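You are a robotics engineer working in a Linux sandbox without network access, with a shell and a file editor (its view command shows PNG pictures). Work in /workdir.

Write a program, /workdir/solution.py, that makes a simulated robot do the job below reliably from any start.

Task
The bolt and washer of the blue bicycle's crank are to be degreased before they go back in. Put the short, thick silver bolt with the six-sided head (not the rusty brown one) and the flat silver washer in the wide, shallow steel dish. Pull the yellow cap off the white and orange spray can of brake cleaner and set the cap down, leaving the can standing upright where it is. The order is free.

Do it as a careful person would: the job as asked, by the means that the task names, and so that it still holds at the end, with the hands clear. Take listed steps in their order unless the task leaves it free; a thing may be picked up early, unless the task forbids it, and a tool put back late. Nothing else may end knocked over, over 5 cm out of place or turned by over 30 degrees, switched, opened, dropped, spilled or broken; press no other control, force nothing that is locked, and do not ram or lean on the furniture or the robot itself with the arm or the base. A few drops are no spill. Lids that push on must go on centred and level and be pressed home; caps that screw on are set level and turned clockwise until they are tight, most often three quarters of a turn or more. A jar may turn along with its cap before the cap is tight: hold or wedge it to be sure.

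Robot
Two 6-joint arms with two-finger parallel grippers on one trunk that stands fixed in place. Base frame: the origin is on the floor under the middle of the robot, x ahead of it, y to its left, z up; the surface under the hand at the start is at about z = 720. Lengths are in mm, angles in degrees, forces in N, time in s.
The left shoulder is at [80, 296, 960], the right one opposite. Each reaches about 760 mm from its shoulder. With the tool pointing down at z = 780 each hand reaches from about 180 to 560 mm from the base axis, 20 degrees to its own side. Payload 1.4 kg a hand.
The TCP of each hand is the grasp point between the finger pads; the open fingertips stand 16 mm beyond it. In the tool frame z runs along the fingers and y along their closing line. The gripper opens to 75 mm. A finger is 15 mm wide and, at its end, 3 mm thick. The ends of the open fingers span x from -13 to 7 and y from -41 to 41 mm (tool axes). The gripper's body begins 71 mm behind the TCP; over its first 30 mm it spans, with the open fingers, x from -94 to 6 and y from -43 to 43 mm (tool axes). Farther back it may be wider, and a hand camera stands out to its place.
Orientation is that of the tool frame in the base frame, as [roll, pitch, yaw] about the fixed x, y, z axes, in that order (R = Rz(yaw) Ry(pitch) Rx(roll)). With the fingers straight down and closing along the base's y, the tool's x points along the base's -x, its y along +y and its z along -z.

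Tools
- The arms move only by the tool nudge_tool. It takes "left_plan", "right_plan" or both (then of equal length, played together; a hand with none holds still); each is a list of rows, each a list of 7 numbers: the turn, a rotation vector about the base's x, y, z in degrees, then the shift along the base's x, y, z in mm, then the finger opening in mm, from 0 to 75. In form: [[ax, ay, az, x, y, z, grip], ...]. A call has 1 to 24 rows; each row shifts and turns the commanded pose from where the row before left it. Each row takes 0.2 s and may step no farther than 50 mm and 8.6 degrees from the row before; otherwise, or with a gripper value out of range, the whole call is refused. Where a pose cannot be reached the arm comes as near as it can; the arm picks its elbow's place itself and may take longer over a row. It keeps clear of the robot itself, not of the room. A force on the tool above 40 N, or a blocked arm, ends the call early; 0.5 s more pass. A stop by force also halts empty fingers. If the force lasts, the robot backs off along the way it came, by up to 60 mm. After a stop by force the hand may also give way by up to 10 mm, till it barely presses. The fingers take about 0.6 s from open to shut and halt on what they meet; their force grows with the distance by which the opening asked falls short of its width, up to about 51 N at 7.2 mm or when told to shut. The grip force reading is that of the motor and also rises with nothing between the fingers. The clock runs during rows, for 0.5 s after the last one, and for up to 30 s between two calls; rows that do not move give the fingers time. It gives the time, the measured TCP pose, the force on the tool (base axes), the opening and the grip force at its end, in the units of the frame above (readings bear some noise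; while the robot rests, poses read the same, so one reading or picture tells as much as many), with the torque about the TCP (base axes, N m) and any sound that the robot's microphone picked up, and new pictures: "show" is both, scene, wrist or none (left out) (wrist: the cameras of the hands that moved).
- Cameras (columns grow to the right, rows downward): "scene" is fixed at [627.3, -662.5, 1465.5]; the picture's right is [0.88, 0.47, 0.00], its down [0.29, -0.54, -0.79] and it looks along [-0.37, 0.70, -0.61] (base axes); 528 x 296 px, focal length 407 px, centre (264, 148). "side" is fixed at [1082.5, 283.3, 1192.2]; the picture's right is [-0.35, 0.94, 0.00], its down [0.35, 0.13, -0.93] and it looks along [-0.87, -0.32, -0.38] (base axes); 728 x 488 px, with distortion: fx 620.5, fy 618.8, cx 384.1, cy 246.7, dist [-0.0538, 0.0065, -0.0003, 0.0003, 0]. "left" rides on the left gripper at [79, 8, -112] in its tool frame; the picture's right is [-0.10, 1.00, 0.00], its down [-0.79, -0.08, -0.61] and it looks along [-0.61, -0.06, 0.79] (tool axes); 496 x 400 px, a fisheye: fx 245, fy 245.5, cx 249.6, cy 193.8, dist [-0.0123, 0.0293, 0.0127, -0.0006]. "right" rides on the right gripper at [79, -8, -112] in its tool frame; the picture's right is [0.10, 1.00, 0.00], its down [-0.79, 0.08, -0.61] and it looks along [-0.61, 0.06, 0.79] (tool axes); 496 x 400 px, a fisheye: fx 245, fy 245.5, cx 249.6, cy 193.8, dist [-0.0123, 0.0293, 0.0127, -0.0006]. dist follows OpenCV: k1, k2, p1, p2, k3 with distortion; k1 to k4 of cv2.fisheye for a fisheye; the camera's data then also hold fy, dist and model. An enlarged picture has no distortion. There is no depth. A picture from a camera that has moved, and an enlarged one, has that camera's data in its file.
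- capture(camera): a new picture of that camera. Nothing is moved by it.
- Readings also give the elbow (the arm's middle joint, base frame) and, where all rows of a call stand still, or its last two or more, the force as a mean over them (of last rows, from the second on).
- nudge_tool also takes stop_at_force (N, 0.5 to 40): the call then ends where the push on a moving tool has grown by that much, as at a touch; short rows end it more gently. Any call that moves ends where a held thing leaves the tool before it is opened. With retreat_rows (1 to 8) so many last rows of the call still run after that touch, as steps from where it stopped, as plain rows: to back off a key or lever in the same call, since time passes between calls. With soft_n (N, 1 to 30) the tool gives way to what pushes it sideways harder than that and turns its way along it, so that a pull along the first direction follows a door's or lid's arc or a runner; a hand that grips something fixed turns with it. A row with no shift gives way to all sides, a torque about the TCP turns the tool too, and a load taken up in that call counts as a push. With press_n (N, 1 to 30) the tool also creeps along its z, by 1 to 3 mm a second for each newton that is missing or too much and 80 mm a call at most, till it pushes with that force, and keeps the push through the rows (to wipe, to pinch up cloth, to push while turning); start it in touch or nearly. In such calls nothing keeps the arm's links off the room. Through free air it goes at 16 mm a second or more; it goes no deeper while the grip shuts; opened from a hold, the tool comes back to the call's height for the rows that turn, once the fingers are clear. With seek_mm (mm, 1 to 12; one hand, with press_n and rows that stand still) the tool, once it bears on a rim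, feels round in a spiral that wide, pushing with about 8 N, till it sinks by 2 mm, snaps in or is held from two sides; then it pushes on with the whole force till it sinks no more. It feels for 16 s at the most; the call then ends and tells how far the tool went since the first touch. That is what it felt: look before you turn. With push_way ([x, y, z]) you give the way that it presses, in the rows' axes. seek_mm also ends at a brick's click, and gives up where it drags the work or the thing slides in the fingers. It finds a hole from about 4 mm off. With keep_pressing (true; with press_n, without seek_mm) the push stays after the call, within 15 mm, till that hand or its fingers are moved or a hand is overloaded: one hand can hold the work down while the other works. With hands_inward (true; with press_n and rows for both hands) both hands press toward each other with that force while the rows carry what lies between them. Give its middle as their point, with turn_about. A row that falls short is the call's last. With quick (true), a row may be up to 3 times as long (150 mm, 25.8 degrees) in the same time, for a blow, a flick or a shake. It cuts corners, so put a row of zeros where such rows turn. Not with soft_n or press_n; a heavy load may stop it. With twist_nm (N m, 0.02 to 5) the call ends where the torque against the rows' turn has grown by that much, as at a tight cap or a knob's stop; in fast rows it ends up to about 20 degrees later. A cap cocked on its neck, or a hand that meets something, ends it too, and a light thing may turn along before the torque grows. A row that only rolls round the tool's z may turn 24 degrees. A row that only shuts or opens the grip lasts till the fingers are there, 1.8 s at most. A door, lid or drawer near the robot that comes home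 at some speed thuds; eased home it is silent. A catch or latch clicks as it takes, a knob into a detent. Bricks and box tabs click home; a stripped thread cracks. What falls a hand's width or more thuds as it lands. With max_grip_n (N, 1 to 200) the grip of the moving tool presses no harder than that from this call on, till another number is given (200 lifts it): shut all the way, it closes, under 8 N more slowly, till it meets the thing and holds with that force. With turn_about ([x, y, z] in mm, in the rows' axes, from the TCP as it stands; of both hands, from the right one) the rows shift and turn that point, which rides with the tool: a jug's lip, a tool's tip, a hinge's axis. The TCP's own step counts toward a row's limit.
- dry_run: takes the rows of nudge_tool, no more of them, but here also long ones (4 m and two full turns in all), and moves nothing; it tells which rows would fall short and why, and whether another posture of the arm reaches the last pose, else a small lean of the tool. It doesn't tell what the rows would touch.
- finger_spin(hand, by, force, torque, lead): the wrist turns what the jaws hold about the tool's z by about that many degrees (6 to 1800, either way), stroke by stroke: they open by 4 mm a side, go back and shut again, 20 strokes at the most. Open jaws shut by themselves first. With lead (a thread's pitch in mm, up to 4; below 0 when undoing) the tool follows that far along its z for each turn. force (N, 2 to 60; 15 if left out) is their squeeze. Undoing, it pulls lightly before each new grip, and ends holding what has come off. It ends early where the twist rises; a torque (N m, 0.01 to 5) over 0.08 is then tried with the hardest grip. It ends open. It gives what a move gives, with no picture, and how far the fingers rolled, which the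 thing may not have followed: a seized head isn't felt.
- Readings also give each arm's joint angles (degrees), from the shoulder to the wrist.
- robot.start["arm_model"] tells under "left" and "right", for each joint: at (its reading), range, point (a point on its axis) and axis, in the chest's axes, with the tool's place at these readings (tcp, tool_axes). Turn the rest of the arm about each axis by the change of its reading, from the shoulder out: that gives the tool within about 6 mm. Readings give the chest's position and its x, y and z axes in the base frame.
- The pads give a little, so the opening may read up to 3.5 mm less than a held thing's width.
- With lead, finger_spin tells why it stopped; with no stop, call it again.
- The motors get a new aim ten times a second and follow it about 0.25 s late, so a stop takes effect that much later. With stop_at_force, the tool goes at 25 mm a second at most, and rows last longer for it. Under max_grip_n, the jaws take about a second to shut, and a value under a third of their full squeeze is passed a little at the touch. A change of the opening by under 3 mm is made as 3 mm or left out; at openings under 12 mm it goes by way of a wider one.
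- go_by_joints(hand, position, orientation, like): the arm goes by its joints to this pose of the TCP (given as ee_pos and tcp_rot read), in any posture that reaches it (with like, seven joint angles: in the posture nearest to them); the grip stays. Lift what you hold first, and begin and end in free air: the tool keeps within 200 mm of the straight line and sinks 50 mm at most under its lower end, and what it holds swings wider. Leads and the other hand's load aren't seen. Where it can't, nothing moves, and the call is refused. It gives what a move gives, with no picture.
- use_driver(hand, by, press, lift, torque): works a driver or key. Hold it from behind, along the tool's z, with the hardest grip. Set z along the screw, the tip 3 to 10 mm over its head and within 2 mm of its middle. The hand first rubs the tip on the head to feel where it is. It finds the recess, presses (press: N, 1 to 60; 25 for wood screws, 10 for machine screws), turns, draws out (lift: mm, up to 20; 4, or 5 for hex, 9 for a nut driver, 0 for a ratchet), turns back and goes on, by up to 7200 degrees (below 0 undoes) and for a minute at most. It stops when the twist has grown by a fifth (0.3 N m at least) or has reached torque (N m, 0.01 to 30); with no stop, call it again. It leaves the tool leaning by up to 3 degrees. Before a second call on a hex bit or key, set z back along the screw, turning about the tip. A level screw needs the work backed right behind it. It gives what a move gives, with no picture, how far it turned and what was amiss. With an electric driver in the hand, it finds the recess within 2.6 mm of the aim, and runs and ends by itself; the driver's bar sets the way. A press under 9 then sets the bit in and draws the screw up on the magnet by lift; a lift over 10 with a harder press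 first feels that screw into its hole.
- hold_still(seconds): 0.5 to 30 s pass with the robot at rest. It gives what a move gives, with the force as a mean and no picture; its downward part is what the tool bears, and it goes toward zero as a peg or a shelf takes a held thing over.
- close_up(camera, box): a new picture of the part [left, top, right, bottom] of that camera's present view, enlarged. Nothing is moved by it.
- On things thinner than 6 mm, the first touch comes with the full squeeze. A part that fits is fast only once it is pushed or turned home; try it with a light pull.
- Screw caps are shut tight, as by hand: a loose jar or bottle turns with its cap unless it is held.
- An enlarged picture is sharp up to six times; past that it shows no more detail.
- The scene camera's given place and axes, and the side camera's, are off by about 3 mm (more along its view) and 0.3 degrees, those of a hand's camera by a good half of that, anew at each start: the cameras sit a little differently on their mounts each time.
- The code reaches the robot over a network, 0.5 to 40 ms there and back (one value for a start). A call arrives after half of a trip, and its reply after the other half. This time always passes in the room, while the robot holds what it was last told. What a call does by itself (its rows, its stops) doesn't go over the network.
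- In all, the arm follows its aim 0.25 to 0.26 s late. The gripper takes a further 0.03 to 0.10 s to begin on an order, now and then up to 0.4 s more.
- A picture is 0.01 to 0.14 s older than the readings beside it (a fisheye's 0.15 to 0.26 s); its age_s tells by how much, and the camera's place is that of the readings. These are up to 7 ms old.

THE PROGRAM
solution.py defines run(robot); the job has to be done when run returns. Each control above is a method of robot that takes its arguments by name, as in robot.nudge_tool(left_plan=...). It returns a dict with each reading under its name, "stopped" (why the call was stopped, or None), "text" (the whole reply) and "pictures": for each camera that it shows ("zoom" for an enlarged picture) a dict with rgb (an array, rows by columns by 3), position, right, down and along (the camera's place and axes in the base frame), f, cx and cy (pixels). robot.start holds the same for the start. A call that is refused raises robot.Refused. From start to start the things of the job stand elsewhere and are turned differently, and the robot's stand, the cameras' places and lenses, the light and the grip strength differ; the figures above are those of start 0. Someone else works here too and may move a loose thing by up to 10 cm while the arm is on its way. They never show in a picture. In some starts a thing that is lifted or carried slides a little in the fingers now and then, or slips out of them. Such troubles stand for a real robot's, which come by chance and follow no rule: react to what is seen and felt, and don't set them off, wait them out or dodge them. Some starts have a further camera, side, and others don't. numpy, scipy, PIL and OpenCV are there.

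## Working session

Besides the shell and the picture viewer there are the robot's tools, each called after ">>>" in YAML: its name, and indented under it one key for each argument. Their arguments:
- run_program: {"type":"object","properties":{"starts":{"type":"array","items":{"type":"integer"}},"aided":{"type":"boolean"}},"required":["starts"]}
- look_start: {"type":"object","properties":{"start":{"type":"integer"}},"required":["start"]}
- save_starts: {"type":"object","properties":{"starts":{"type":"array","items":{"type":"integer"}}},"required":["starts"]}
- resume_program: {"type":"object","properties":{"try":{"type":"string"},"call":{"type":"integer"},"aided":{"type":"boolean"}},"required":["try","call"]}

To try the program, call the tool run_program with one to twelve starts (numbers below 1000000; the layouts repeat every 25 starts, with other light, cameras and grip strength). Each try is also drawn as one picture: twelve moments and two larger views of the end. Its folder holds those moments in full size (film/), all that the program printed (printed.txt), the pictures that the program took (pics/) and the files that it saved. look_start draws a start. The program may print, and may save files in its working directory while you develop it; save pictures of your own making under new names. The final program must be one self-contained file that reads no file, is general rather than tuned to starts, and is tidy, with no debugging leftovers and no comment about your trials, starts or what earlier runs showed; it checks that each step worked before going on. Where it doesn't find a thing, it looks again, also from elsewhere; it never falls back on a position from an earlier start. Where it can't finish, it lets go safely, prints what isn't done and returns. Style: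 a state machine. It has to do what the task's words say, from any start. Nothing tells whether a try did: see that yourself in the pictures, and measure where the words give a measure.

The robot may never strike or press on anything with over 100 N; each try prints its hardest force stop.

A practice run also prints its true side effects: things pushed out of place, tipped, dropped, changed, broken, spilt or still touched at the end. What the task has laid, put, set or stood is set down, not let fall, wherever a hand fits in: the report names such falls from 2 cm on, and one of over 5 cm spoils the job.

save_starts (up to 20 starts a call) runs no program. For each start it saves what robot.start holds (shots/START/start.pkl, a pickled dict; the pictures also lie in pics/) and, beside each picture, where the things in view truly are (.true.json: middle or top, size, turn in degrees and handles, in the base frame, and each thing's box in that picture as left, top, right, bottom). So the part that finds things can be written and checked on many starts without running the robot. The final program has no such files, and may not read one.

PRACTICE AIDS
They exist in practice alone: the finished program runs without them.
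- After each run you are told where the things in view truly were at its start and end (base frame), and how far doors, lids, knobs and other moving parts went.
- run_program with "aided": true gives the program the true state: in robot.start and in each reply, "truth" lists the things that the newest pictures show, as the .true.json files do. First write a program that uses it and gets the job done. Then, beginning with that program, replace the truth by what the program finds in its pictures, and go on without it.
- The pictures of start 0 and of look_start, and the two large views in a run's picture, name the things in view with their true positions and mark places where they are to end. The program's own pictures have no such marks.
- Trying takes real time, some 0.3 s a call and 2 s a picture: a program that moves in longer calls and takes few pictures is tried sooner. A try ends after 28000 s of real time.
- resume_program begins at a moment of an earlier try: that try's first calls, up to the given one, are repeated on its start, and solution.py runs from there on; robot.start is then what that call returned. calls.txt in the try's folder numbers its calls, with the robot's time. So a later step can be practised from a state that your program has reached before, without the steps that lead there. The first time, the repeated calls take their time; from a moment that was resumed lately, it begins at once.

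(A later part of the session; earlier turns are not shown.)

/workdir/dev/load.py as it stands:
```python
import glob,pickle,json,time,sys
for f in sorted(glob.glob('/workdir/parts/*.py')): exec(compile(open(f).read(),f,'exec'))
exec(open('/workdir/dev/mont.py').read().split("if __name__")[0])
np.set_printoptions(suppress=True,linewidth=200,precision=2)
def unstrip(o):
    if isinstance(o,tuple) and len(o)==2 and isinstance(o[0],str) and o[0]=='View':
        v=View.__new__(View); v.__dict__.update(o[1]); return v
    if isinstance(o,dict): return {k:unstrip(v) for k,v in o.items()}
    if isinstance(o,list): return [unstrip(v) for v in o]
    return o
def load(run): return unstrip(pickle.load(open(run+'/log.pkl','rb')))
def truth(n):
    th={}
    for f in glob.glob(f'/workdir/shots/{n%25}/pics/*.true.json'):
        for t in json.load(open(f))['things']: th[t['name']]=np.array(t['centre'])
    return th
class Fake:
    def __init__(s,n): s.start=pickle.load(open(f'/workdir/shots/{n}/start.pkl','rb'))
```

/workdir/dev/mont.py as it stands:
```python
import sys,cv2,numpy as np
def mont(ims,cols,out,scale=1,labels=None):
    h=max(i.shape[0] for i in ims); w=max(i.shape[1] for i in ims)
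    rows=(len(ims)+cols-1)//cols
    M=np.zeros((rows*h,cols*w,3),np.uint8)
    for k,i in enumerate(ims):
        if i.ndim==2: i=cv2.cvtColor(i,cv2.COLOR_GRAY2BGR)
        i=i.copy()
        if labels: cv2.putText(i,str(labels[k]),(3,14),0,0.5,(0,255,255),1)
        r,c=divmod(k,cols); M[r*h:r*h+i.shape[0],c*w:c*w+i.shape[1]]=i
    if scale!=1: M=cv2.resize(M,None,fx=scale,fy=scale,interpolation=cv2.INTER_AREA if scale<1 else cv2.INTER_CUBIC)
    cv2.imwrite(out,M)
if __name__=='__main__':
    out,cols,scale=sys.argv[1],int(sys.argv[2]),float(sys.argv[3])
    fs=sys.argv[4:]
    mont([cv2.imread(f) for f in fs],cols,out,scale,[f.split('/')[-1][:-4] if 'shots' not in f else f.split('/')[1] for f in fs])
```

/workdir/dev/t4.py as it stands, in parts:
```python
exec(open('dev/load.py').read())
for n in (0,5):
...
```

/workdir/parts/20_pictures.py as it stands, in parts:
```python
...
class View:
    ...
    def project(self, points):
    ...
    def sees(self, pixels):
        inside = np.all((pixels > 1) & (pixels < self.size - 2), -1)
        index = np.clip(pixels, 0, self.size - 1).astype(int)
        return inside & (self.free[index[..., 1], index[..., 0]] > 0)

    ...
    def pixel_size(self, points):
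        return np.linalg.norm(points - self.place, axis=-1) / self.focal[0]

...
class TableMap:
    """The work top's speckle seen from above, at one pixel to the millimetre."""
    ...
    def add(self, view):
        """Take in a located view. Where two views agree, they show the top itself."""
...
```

>>> run_program:
  starts: [1,2,3,5,7,8,9,10,12,16,19,21]

```text
start 1: the program ran to its end; ended at 17 s after 55 calls; force stops 0; side effects: none; picture: runs/006_start1/film.png
truly, at the start (base frame, mm): crank bolt middle [336.0, -286.0, 732.0], turned -34.0 degrees; parts dish middle [479.0, 221.0, 741.0], turned 99.0 degrees; 22 mm washer middle [296.0, 190.0, 721.0], turned -43.0 degrees; brake cleaner can middle [489.0, -81.0, 801.0], turned -46.0 degrees; lid middle [489.0, -81.0, 873.0], turned -46.0 degrees; pliers handle middle [627.0, -214.0, 725.0], turned to 0.0 degrees (shut 0.0, open 28.0); black pliers middle [625.0, -225.0, 725.0], turned 10.0 degrees; pliers handle middle [618.0, -270.0, 726.0], turned to 0.0 degrees (shut 0.0, open 28.0); 13 mm spanner middle [591.0, -340.0, 723.0], turned -177.0 degrees; red pliers middle [623.0, -292.0, 726.0], turned 2.0 degrees
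truly, at the end (base frame, mm): crank bolt middle [336.0, -286.0, 732.0], turned -34.0 degrees; parts dish middle [479.0, 221.0, 741.0], turned 99.0 degrees; 22 mm washer middle [296.0, 190.0, 721.0], turned -43.0 degrees; brake cleaner can middle [489.0, -81.0, 801.0], turned -46.0 degrees; lid middle [489.0, -81.0, 873.0], turned -46.0 degrees; pliers handle middle [618.0, -270.0, 726.0], turned to 0.0 degrees (shut 0.0, open 28.0); pliers handle middle [627.0, -214.0, 725.0], turned to 0.0 degrees (shut 0.0, open 28.0); black pliers middle [625.0, -225.0, 725.0], turned 10.0 degrees; 13 mm spanner middle [591.0, -340.0, 723.0], turned -177.0 degrees; red pliers middle [623.0, -292.0, 726.0], turned 2.0 degrees; screwdriver middle [658.0, 160.0, 728.0], turned -152.0 degrees; freewheel middle [748.0, -309.0, 739.0], turned -80.0 degrees; 10 mm spanner middle [730.0, 78.0, 723.0], turned 152.0 degrees; steel pin middle [679.0, 1.0, 723.0], turned -177.0 degrees; 15 mm spanner middle [746.0, 347.0, 724.0], turned 165.0 degrees; crank dust cap middle [750.0, 100.0, 724.0], turned -90.0 degrees
truly, parts that move: pliers handle turns from 0 (shut) to 28 (open) degrees: 0 at the start, 0 to 0 on the way, 0 at the end; pliers handle turns from 0 (shut) to 28 (open) degrees: 0 at the start, 0 to 0 on the way, 0 at the end

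start 2: the program ran to its end; ended at 17 s after 50 calls; force stops 0; side effects: none; picture: runs/006_start2/film.png
truly, at the start (base frame, mm): crank bolt middle [359.0, -163.0, 732.0], turned -7.0 degrees; parts dish middle [378.0, 261.0, 741.0], turned -8.0 degrees; 22 mm washer middle [415.0, 37.0, 721.0], turned 6.0 degrees; brake cleaner can middle [416.0, -100.0, 801.0], turned 93.0 degrees; lid middle [416.0, -100.0, 873.0], turned 93.0 degrees; screwdriver middle [658.0, 160.0, 728.0], turned -152.0 degrees; pliers handle middle [627.0, -214.0, 725.0], turned to 0.0 degrees (shut 0.0, open 28.0); pliers handle middle [618.0, -270.0, 726.0], turned to 0.0 degrees (shut 0.0, open 28.0); black pliers middle [625.0, -225.0, 725.0], turned 10.0 degrees; 13 mm spanner middle [591.0, -340.0, 723.0], turned -177.0 degrees; red pliers middle [623.0, -292.0, 726.0], turned 2.0 degrees
truly, at the end (base frame, mm): crank bolt middle [359.0, -163.0, 732.0], turned -7.0 degrees; parts dish middle [378.0, 261.0, 741.0], turned -8.0 degrees; 22 mm washer middle [415.0, 37.0, 721.0], turned 6.0 degrees; brake cleaner can middle [416.0, -100.0, 801.0], turned 93.0 degrees; lid middle [416.0, -100.0, 873.0], turned 93.0 degrees; pliers handle middle [618.0, -270.0, 726.0], turned to 0.0 degrees (shut 0.0, open 28.0); pliers handle middle [627.0, -214.0, 725.0], turned to 0.0 degrees (shut 0.0, open 28.0); black pliers middle [625.0, -225.0, 725.0], turned 10.0 degrees; 13 mm spanner middle [591.0, -340.0, 723.0], turned -177.0 degrees; red pliers middle [623.0, -292.0, 726.0], turned 2.0 degrees; screwdriver middle [658.0, 160.0, 728.0], turned -152.0 degrees; freewheel middle [748.0, -309.0, 739.0], turned -80.0 degrees; 10 mm spanner middle [730.0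, 78.0, 723.0], turned 152.0 degrees; 15 mm spanner middle [746.0, 347.0, 724.0], turned 165.0 degrees; steel pin middle [679.0, 1.0, 723.0], turned -177.0 degrees; crank dust cap middle [750.0, 100.0, 724.0], turned -90.0 degrees
truly, parts that move: pliers handle turns from 0 (shut) to 28 (open) degrees: 0 at the start, 0 to 0 on the way, 0 at the end; pliers handle turns from 0 (shut) to 28 (open) degrees: 0 at the start, 0 to 0 on the way, 0 at the end

start 3: the program ran to its end; ended at 17 s after 54 calls; force stops 0; side effects: none; picture: runs/006_start3/film.png
truly, at the start (base frame, mm): crank bolt middle [489.0, -175.0, 732.0], turned 123.0 degrees; parts dish middle [436.0, 224.0, 741.0], turned 122.0 degrees; 22 mm washer middle [288.0, 2.0, 721.0], turned 147.0 degrees; brake cleaner can middle [486.0, 63.0, 801.0], turned 3.0 degrees; lid middle [486.0, 63.0, 873.0], turned 3.0 degrees; open tin middle [280.0, -540.0, 757.0], turned -90.0 degrees; pedal middle [363.0, -691.0, 730.0], turned -10.0 degrees; pedal platform middle [360.0, -704.0, 730.0], turned to 0.0 degrees (shut 0.0, open 360.0); 13 mm spanner middle [591.0, -340.0, 723.0], turned -177.0 degrees; screwdriver middle [658.0, 160.0, 728.0], turned -152.0 degrees
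truly, at the end (base frame, mm): crank bolt middle [489.0, -175.0, 732.0], turned 123.0 degrees; parts dish middle [436.0, 224.0, 741.0], turned 122.0 degrees; 22 mm washer middle [288.0, 2.0, 721.0], turned 147.0 degrees; brake cleaner can middle [486.0, 63.0, 801.0], turned 3.0 degrees; lid middle [486.0, 63.0, 873.0], turned 3.0 degrees; pliers handle middle [618.0, -270.0, 726.0], turned to 0.0 degrees (shut 0.0, open 28.0); pliers handle middle [627.0, -214.0, 725.0], turned to 0.0 degrees (shut 0.0, open 28.0); black pliers middle [625.0, -225.0, 725.0], turned 10.0 degrees; red pliers middle [623.0, -292.0, 726.0], turned 2.0 degrees; 13 mm spanner middle [591.0, -340.0, 723.0], turned -177.0 degrees; screwdriver middle [658.0, 160.0, 728.0], turned -152.0 degrees; freewheel middle [748.0, -309.0, 739.0], turned -80.0 degrees; steel pin middle [679.0, 1.0, 723.0], turned -177.0 degrees; 15 mm spanner middle [746.0, 347.0, 724.0], turned 165.0 degrees; 10 mm spanner middle [730.0, 78.0, 723.0], turned 152.0 degrees; socket wrench middle [753.0, -72.0, 730.0], turned -168.0 degrees
truly, parts that move: pedal platform turns from 0 (shut) to 360 (open) degrees: 0 at the start, 0 to 0 on the way, 0 at the end; pliers handle turns from 0 (shut) to 28 (open) degrees: 0 at the start, 0 to 0 on the way, 0 at the end; pliers handle turns from 0 (shut) to 28 (open) degrees: 0 at the start, 0 to 0 on the way, 0 at the end

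start 5: the program ran to its end; ended at 18 s after 56 calls; force stops 0; side effects: none; picture: runs/006_start5/film.png
truly, at the start (base frame, mm): crank bolt middle [458.0, -184.0, 732.0], turned -148.0 degrees; parts dish middle [482.0, 191.0, 741.0], turned -72.0 degrees; 22 mm washer middle [579.0, 36.0, 721.0], turned 146.0 degrees; brake cleaner can middle [674.0, -36.0, 801.0], turned -158.0 degrees; open tin middle [380.0, -590.0, 757.0], turned -90.0 degrees; pedal middle [463.0, -741.0, 730.0], turned -10.0 degrees; pedal platform middle [460.0, -754.0, 730.0], turned to 0.0 degrees (shut 0.0, open 360.0)
truly, at the end (base frame, mm): crank bolt middle [458.0, -184.0, 732.0], turned -148.0 degrees; parts dish middle [482.0, 191.0, 741.0], turned -72.0 degrees; 22 mm washer middle [579.0, 36.0, 721.0], turned 146.0 degrees; brake cleaner can middle [674.0, -36.0, 801.0], turned -158.0 degrees; lid middle [674.0, -36.0, 873.0], turned -158.0 degrees; pliers handle middle [727.0, -264.0, 725.0], turned to 0.0 degrees (shut 0.0, open 28.0); pliers handle middle [718.0, -320.0, 726.0], turned to 0.0 degrees (shut 0.0, open 28.0); black pliers middle [725.0, -275.0, 725.0], turned 10.0 degrees; 13 mm spanner middle [691.0, -390.0, 723.0], turned -177.0 degrees; red pliers middle [723.0, -342.0, 726.0], turned 2.0 degrees; screwdriver middle [758.0, 111.0, 728.0], turned -152.0 degrees; open tin middle [380.0, -590.0, 757.0], turned -90.0 degrees
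truly, parts that move: pedal platform turns from 0 (shut) to 360 (open) degrees: 0 at the start, 0 to 0 on the way, 0 at the end; pliers handle turns from 0 (shut) to 28 (open) degrees: 0 at the start, 0 to 0 on the way, 0 at the end; pliers handle turns from 0 (shut) to 28 (open) degrees: 0 at the start, 0 to 0 on the way, 0 at the end

start 7: the program ran to its end; ended at 17 s after 53 calls; force stops 0; side effects: none; picture: runs/006_start7/film.png
truly, at the start (base frame, mm): crank bolt middle [559.0, -217.0, 732.0], turned 20.0 degrees; parts dish middle [471.0, 198.0, 741.0], turned 155.0 degrees; 22 mm washer middle [389.0, 15.0, 721.0], turned 23.0 degrees; brake cleaner can middle [666.0, -16.0, 801.0], turned 120.0 degrees; open tin middle [380.0, -540.0, 757.0], turned -90.0 degrees; pedal middle [463.0, -691.0, 730.0], turned -10.0 degrees; pedal platform middle [460.0, -704.0, 730.0], turned to 0.0 degrees (shut 0.0, open 360.0); lid middle [666.0, -16.0, 873.0], turned 120.0 degrees
truly, at the end (base frame, mm): crank bolt middle [559.0, -217.0, 732.0], turned 20.0 degrees; parts dish middle [471.0, 198.0, 741.0], turned 155.0 degrees; 22 mm washer middle [389.0, 15.0, 721.0], turned 23.0 degrees; brake cleaner can middle [666.0, -16.0, 801.0], turned 120.0 degrees; lid middle [666.0, -16.0, 873.0], turned 120.0 degrees; 13 mm spanner middle [691.0, -340.0, 723.0], turned -177.0 degrees; pliers handle middle [718.0, -270.0, 726.0], turned to 0.0 degrees (shut 0.0, open 28.0); red pliers middle [723.0, -292.0, 726.0], turned 2.0 degrees; pliers handle middle [727.0, -214.0, 725.0], turned to 0.0 degrees (shut 0.0, open 28.0); black pliers middle [725.0, -225.0, 725.0], turned 10.0 degrees; screwdriver middle [758.0, 160.0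, 728.0], turned -152.0 degrees; open tin middle [380.0, -540.0, 757.0], turned -90.0 degrees
truly, parts that move: pedal platform turns from 0 (shut) to 360 (open) degrees: 0 at the start, 0 to 0 on the way, 0 at the end; pliers handle turns from 0 (shut) to 28 (open) degrees: 0 at the start, 0 to 0 on the way, 0 at the end; pliers handle turns from 0 (shut) to 28 (open) degrees: 0 at the start, 0 to 0 on the way, 0 at the end

start 8: the program ran to its end; ended at 18 s after 56 calls; force stops 0; side effects: none; picture: runs/006_start8/film.png
truly, at the start (base frame, mm): crank bolt middle [581.0, -46.0, 732.0], turned 147.0 degrees; parts dish middle [529.0, 179.0, 741.0], turned 96.0 degrees; 22 mm washer middle [404.0, 141.0, 721.0], turned -25.0 degrees; brake cleaner can middle [451.0, -9.0, 801.0], turned 36.0 degrees; open tin middle [380.0, -490.0, 757.0], turned -90.0 degrees; lid middle [451.0, -9.0, 873.0], turned 36.0 degrees; pedal middle [463.0, -641.0, 730.0], turned -10.0 degrees; pedal platform middle [460.0, -654.0, 730.0], turned to 0.0 degrees (shut 0.0, open 360.0)
truly, at the end (base frame, mm): crank bolt middle [581.0, -46.0, 732.0], turned 147.0 degrees; parts dish middle [529.0, 179.0, 741.0], turned 96.0 degrees; 22 mm washer middle [404.0, 141.0, 721.0], turned -25.0 degrees; brake cleaner can middle [451.0, -9.0, 801.0], turned 36.0 degrees; lid middle [451.0, -9.0, 873.0], turned 36.0 degrees; 13 mm spanner middle [691.0, -290.0, 723.0], turned -177.0 degrees; pliers handle middle [718.0, -220.0, 726.0], turned to 0.0 degrees (shut 0.0, open 28.0); red pliers middle [723.0, -242.0, 726.0], turned 2.0 degrees; screwdriver middle [758.0, 210.0, 728.0], turned -152.0 degrees; open tin middle [380.0, -490.0, 757.0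], turned -90.0 degrees; black pliers middle [725.0, -175.0, 725.0], turned 10.0 degrees; pliers handle middle [727.0, -164.0, 725.0], turned to 0.0 degrees (shut 0.0, open 28.0); steel pin middle [779.0, 51.0, 723.0], turned -177.0 degrees
truly, parts that move: pedal platform turns from 0 (shut) to 360 (open) degrees: 0 at the start, 0 to 0 on the way, 0 at the end; pliers handle turns from 0 (shut) to 28 (open) degrees: 0 at the start, 0 to 0 on the way, 0 at the end; pliers handle turns from 0 (shut) to 28 (open) degrees: 0 at the start, 0 to 0 on the way, 0 at the end

start 9: the program ran to its end; ended at 19 s after 55 calls; force stops 0; side effects: none; picture: runs/006_start9/film.png
truly, at the start (base frame, mm): crank bolt middle [362.0, -147.0, 732.0], turned -168.0 degrees; parts dish middle [405.0, 339.0, 741.0], turned -62.0 degrees; 22 mm washer middle [241.0, 158.0, 721.0], turned -88.0 degrees; brake cleaner can middle [419.0, -14.0, 801.0], turned -137.0 degrees; lid middle [419.0, -14.0, 873.0], turned -137.0 degrees; screwdriver middle [658.0, 211.0, 728.0], turned -152.0 degrees
truly, at the end (base frame, mm): crank bolt middle [362.0, -147.0, 732.0], turned -168.0 degrees; parts dish middle [405.0, 339.0, 741.0], turned -62.0 degrees; 22 mm washer middle [241.0, 158.0, 721.0], turned -88.0 degrees; brake cleaner can middle [419.0, -14.0, 801.0], turned -137.0 degrees; lid middle [419.0, -14.0, 873.0], turned -137.0 degrees; 13 mm spanner middle [591.0, -290.0, 723.0], turned -177.0 degrees; pliers handle middle [618.0, -220.0, 726.0], turned to 0.0 degrees (shut 0.0, open 28.0); red pliers middle [623.0, -242.0, 726.0], turned 2.0 degrees; screwdriver middle [658.0, 211.0, 728.0], turned -152.0 degrees; black pliers middle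 [625.0, -175.0, 725.0], turned 10.0 degrees; pliers handle middle [627.0, -164.0, 725.0], turned to 0.0 degrees (shut 0.0, open 28.0); steel pin middle [679.0, 51.0, 723.0], turned -177.0 degrees; freewheel middle [748.0, -259.0, 739.0], turned -80.0 degrees; 10 mm spanner middle [730.0, 128.0, 723.0], turned 152.0 degrees; open tin middle [280.0, -490.0, 757.0], turned -90.0 degrees; crank dust cap middle [750.0, 150.0, 724.0], turned -90.0 degrees
truly, parts that move: pliers handle turns from 0 (shut) to 28 (open) degrees: 0 at the start, 0 to 0 on the way, 0 at the end; pliers handle turns from 0 (shut) to 28 (open) degrees: 0 at the start, 0 to 0 on the way, 0 at the end; pedal platform turns from 0 (shut) to 360 (open) degrees: 0 at the start, 0 to 0 on the way, 0 at the end

start 10: the program ran to its end; ended at 18 s after 48 calls; force stops 0; side effects: none; picture: runs/006_start10/film.png
truly, at the start (base frame, mm): crank bolt middle [560.0, -112.0, 732.0], turned 152.0 degrees; parts dish middle [512.0, 266.0, 741.0], turned -111.0 degrees; 22 mm washer middle [435.0, 70.0, 721.0], turned -154.0 degrees; brake cleaner can middle [479.0, -102.0, 801.0], turned 86.0 degrees; open tin middle [330.0, -490.0, 757.0], turned -90.0 degrees; lid middle [479.0, -102.0, 873.0], turned 86.0 degrees; pedal middle [413.0, -641.0, 730.0], turned -10.0 degrees; pedal platform middle [410.0, -654.0, 730.0], turned to 0.0 degrees (shut 0.0, open 360.0)
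truly, at the end (base frame, mm): crank bolt middle [560.0, -112.0, 732.0], turned 152.0 degrees; parts dish middle [512.0, 266.0, 741.0], turned -111.0 degrees; 22 mm washer middle [435.0, 70.0, 721.0], turned -154.0 degrees; brake cleaner can middle [479.0, -102.0, 801.0], turned 86.0 degrees; lid middle [479.0, -102.0, 873.0], turned 86.0 degrees; 13 mm spanner middle [641.0, -290.0, 723.0], turned -177.0 degrees; pliers handle middle [668.0, -220.0, 726.0], turned to 0.0 degrees (shut 0.0, open 28.0); red pliers middle [673.0, -242.0, 726.0], turned 2.0 degrees; screwdriver middle [708.0, 210.0, 728.0], turned -152.0 degrees; black pliers middle [675.0, -175.0, 725.0], turned 10.0 degrees; pliers handle middle [677.0, -164.0, 725.0], turned to 0.0 degrees (shut 0.0, open 28.0); open tin middle [330.0, -490.0, 757.0], turned -90.0 degrees; steel pin middle [729.0, 51.0, 723.0], turned -177.0 degrees; freewheel middle [798.0, -259.0, 739.0], turned -80.0 degrees; 10 mm spanner middle [780.0, 128.0, 723.0], turned 152.0 degrees; crank dust cap middle [800.0, 150.0, 724.0], turned -90.0 degrees
truly, parts that move: pedal platform turns from 0 (shut) to 360 (open) degrees: 0 at the start, 0 to 0 on the way, 0 at the end; pliers handle turns from 0 (shut) to 28 (open) degrees: 0 at the start, 0 to 0 on the way, 0 at the end; pliers handle turns from 0 (shut) to 28 (open) degrees: 0 at the start, 0 to 0 on the way, 0 at the end; pliers handle turns from 0 (shut) to 28 (open) degrees: 0 at the start, 0 to 0 on the way, 0 at the end

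start 12: the program ran to its end; ended at 17 s after 52 calls; force stops 0; side effects: none; picture: runs/006_start12/film.png
truly, at the start (base frame, mm): crank bolt middle [536.0, -292.0, 732.0], turned -145.0 degrees; parts dish middle [440.0, 258.0, 741.0], turned 148.0 degrees; 22 mm washer middle [396.0, 20.0, 721.0], turned 57.0 degrees; brake cleaner can middle [614.0, 28.0, 801.0], turned -120.0 degrees; open tin middle [330.0, -540.0, 757.0], turned -90.0 degrees; pedal middle [413.0, -691.0, 730.0], turned -10.0 degrees; pedal platform middle [410.0, -704.0, 730.0], turned to 0.0 degrees (shut 0.0, open 360.0); lid middle [614.0, 28.0, 873.0], turned -120.0 degrees
truly, at the end (base frame, mm): crank bolt middle [536.0, -292.0, 732.0], turned -145.0 degrees; parts dish middle [440.0, 258.0, 741.0], turned 148.0 degrees; 22 mm washer middle [396.0, 20.0, 721.0], turned 57.0 degrees; brake cleaner can middle [614.0, 28.0, 801.0], turned -120.0 degrees; lid middle [614.0, 28.0, 873.0], turned -120.0 degrees; 13 mm spanner middle [641.0, -340.0, 723.0], turned -177.0 degrees; pliers handle middle [668.0, -270.0, 726.0], turned to 0.0 degrees (shut 0.0, open 28.0); pliers handle middle [677.0, -214.0, 725.0], turned to 0.0 degrees (shut 0.0, open 28.0); black pliers middle [675.0, -225.0, 725.0], turned 10.0 degrees; red pliers middle [673.0, -292.0, 726.0], turned 2.0 degrees; screwdriver middle [708.0, 160.0, 728.0], turned -152.0 degrees; open tin middle [330.0, -540.0, 757.0], turned -90.0 degrees; steel pin middle [729.0, 1.0, 723.0], turned -177.0 degrees; freewheel middle [798.0, -309.0, 739.0], turned -80.0 degrees; 10 mm spanner middle [780.0, 78.0, 723.0], turned 152.0 degrees; 15 mm spanner middle [796.0, 347.0, 724.0], turned 165.0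 degrees
truly, parts that move: pedal platform turns from 0 (shut) to 360 (open) degrees: 0 at the start, 0 to 0 on the way, 0 at the end; pliers handle turns from 0 (shut) to 28 (open) degrees: 0 at the start, 0 to 0 on the way, 0 at the end; pliers handle turns from 0 (shut) to 28 (open) degrees: 0 at the start, 0 to 0 on the way, 0 at the end; pliers handle turns from 0 (shut) to 28 (open) degrees: 0 at the start, 0 to 0 on the way, 0 at the end

start 16: the program ran to its end; ended at 18 s after 52 calls; force stops 0; side effects: none; picture: runs/006_start16/film.png
truly, at the start (base frame, mm): crank bolt middle [367.0, -114.0, 732.0], turned 153.0 degrees; parts dish middle [391.0, 223.0, 741.0], turned 125.0 degrees; 22 mm washer middle [240.0, 152.0, 721.0], turned 53.0 degrees; brake cleaner can middle [512.0, 63.0, 801.0], turned -120.0 degrees; lid middle [512.0, 63.0, 873.0], turned -120.0 degrees
truly, at the end (base frame, mm): crank bolt middle [367.0, -114.0, 732.0], turned 153.0 degrees; parts dish middle [391.0, 223.0, 741.0], turned 125.0 degrees; 22 mm washer middle [240.0, 152.0, 721.0], turned 53.0 degrees; brake cleaner can middle [512.0, 63.0, 801.0], turned -120.0 degrees; lid middle [512.0, 63.0, 873.0], turned -120.0 degrees; pliers handle middle [618.0, -270.0, 726.0], turned to 0.0 degrees (shut 0.0, open 28.0); pliers handle middle [627.0, -214.0, 725.0], turned to 0.0 degrees (shut 0.0, open 28.0); black pliers middle [625.0, -225.0, 725.0], turned 10.0 degrees; 13 mm spanner middle [591.0, -340.0, 723.0], turned -177.0 degrees; red pliers middle [623.0, -292.0, 726.0], turned 2.0 degrees; screwdriver middle [658.0, 161.0, 728.0], turned -152.0 degrees; freewheel middle [748.0, -309.0, 739.0], turned -80.0 degrees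; 10 mm spanner middle [730.0, 78.0, 723.0], turned 152.0 degrees; 15 mm spanner middle [746.0, 347.0, 724.0], turned 165.0 degrees; steel pin middle [679.0, 1.0, 723.0], turned -177.0 degrees; crank dust cap middle [750.0, 100.0, 724.0], turned -90.0 degrees
truly, parts that move: pliers handle turns from 0 (shut) to 28 (open) degrees: 0 at the start, 0 to 0 on the way, 0 at the end; pliers handle turns from 0 (shut) to 28 (open) degrees: 0 at the start, 0 to 0 on the way, 0 at the end

start 19: the program ran to its end; ended at 18 s after 54 calls; force stops 0; side effects: none; picture: runs/006_start19/film.png
truly, at the start (base frame, mm): crank bolt middle [368.0, -225.0, 732.0], turned 88.0 degrees; parts dish middle [538.0, 224.0, 741.0], turned 121.0 degrees; 22 mm washer middle [562.0, 56.0, 721.0], turned -1.0 degrees; brake cleaner can middle [459.0, -43.0, 801.0], turned 17.0 degrees; lid middle [459.0, -43.0, 873.0], turned 17.0 degrees
truly, at the end (base frame, mm): crank bolt middle [368.0, -225.0, 732.0], turned 88.0 degrees; parts dish middle [538.0, 224.0, 741.0], turned 121.0 degrees; 22 mm washer middle [562.0, 56.0, 721.0], turned -1.0 degrees; brake cleaner can middle [459.0, -43.0, 801.0], turned 17.0 degrees; lid middle [459.0, -43.0, 873.0], turned 17.0 degrees; 13 mm spanner middle [691.0, -340.0, 723.0], turned -177.0 degrees; pliers handle middle [718.0, -270.0, 726.0], turned to 0.0 degrees (shut 0.0, open 28.0); pliers handle middle [727.0, -214.0, 725.0], turned to 0.0 degrees (shut 0.0, open 28.0); black pliers middle [725.0, -225.0, 725.0], turned 10.0 degrees; red pliers middle [723.0, -292.0, 726.0], turned 2.0 degrees; screwdriver middle [758.0, 160.0, 728.0], turned -152.0 degrees; open tin middle [380.0, -540.0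, 757.0], turned -90.0 degrees
truly, parts that move: pliers handle turns from 0 (shut) to 28 (open) degrees: 0 at the start, 0 to 0 on the way, 0 at the end; pliers handle turns from 0 (shut) to 28 (open) degrees: 0 at the start, 0 to 0 on the way, 0 at the end

start 21: the program ran to its end; ended at 19 s after 57 calls; force stops 0; side effects: none; picture: runs/006_start21/film.png
truly, at the start (base frame, mm): crank bolt middle [385.0, -118.0, 732.0], turned 75.0 degrees; parts dish middle [383.0, 126.0, 741.0], turned 74.0 degrees; 22 mm washer middle [352.0, -5.0, 721.0], turned -14.0 degrees; brake cleaner can middle [488.0, -57.0, 801.0], turned 122.0 degrees; lid middle [488.0, -57.0, 873.0], turned 122.0 degrees; pliers handle middle [627.0, -264.0, 725.0], turned to 0.0 degrees (shut 0.0, open 28.0); black pliers middle [625.0, -275.0, 725.0], turned 10.0 degrees; pliers handle middle [618.0, -320.0, 726.0], turned to 0.0 degrees (shut 0.0, open 28.0)
truly, at the end (base frame, mm): crank bolt middle [385.0, -118.0, 732.0], turned 75.0 degrees; parts dish middle [383.0, 126.0, 741.0], turned 74.0 degrees; 22 mm washer middle [352.0, -5.0, 721.0], turned -14.0 degrees; brake cleaner can middle [488.0, -57.0, 801.0], turned 122.0 degrees; lid middle [488.0, -57.0, 873.0], turned 122.0 degrees; pliers handle middle [627.0, -264.0, 725.0], turned to 0.0 degrees (shut 0.0, open 28.0); black pliers middle [625.0, -275.0, 725.0], turned 10.0 degrees; pliers handle middle [618.0, -320.0, 726.0], turned to 0.0 degrees (shut 0.0, open 28.0); red pliers middle [622.0, -342.0, 726.0], turned 2.0 degrees; screwdriver middle [658.0, 110.0, 728.0], turned -152.0 degrees; 13 mm spanner middle [591.0, -390.0, 723.0], turned -177.0 degrees; steel pin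 middle [679.0, -49.0, 723.0], turned -177.0 degrees; 15 mm spanner middle [746.0, 297.0, 724.0], turned 165.0 degrees; freewheel middle [748.0, -359.0, 739.0], turned -80.0 degrees; socket wrench middle [753.0, -122.0, 730.0], turned -168.0 degrees; 10 mm spanner middle [730.0, 28.0, 723.0], turned 152.0 degrees
truly, parts that move: pliers handle turns from 0 (shut) to 28 (open) degrees: 0 at the start, 0 to 0 on the way, 0 at the end; pliers handle turns from 0 (shut) to 28 (open) degrees: 0 at the start, 0 to 0 on the way, 0 at the end
```

```bash
cd /workdir; cat > dev/t5.py <<'E'
exec(open('dev/load.py').read())
ims=[];crops=[]
for n in [1,2,3,5,7,8,9,10,12,16,19,21]:
    D=load(f'runs/006_start{n}'); th=truth(n)
    if n in (1,10,16,21):
        M=TableMap(D['scene'])
        for h in D['hand']: M.add(h['view'])
        im=cv2.cvtColor((M.speckle*127+128).astype(np.uint8),cv2.COLOR_GRAY2BGR); im[M.level<.5,2]=255; im[~M.known]=0
        ims.append(cv2.resize(im,None,fx=.55,fy=.55,interpolation=cv2.INTER_AREA))
    views=D['scene']+[t for h in D['hand'] for t in h['tiles']]
    for name in ('22 mm washer','crank bolt'):
        row=[]
        for v in views:
            p=th[name]; uv=v.project(p[None])
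            if v.sees(uv)[0] and np.all(uv>20) and np.all(uv<v.size-20):
                s=28/v.pixel_size(p)/44; A=np.array([[s,0,uv[0,0]-44*s],[0,s,uv[0,1]-44*s]])
                c=cv2.warpAffine(v.rgb[...,::-1],A,(88,88),flags=cv2.INTER_CUBIC|cv2.WARP_INVERSE_MAP); cv2.putText(c,'%.1f'%v.pixel_size(p),(0,86),0,.35,(0,255,255)); row.append(c)
        crops+=(row+[np.zeros((88,88,3),np.uint8)]*8)[:8]
    print(n,len(D['scene']),[len(h['tiles']) for h in D['hand']])
mont(ims,2,'v/a.png'); mont(crops,16,'v/b.png')
E
python3 dev/t5.py
```

```text
1 9 [5, 5, 6, 6, 3, 3]
2 6 [5, 4, 5, 6, 3, 3]
3 7 [6, 6, 5, 6, 3, 3]
5 9 [6, 6, 5, 6, 3, 3]
7 8 [6, 4, 6, 5, 3, 3]
8 9 [6, 5, 7, 5, 3, 3]
9 9 [6, 5, 5, 6, 3, 3]
10 5 [5, 4, 5, 5, 3, 3]
12 7 [5, 5, 6, 5, 3, 3]
16 7 [5, 5, 5, 6, 3, 3]
19 9 [5, 5, 6, 5, 3, 3]
21 7 [6, 7, 7, 6, 3, 3]
```

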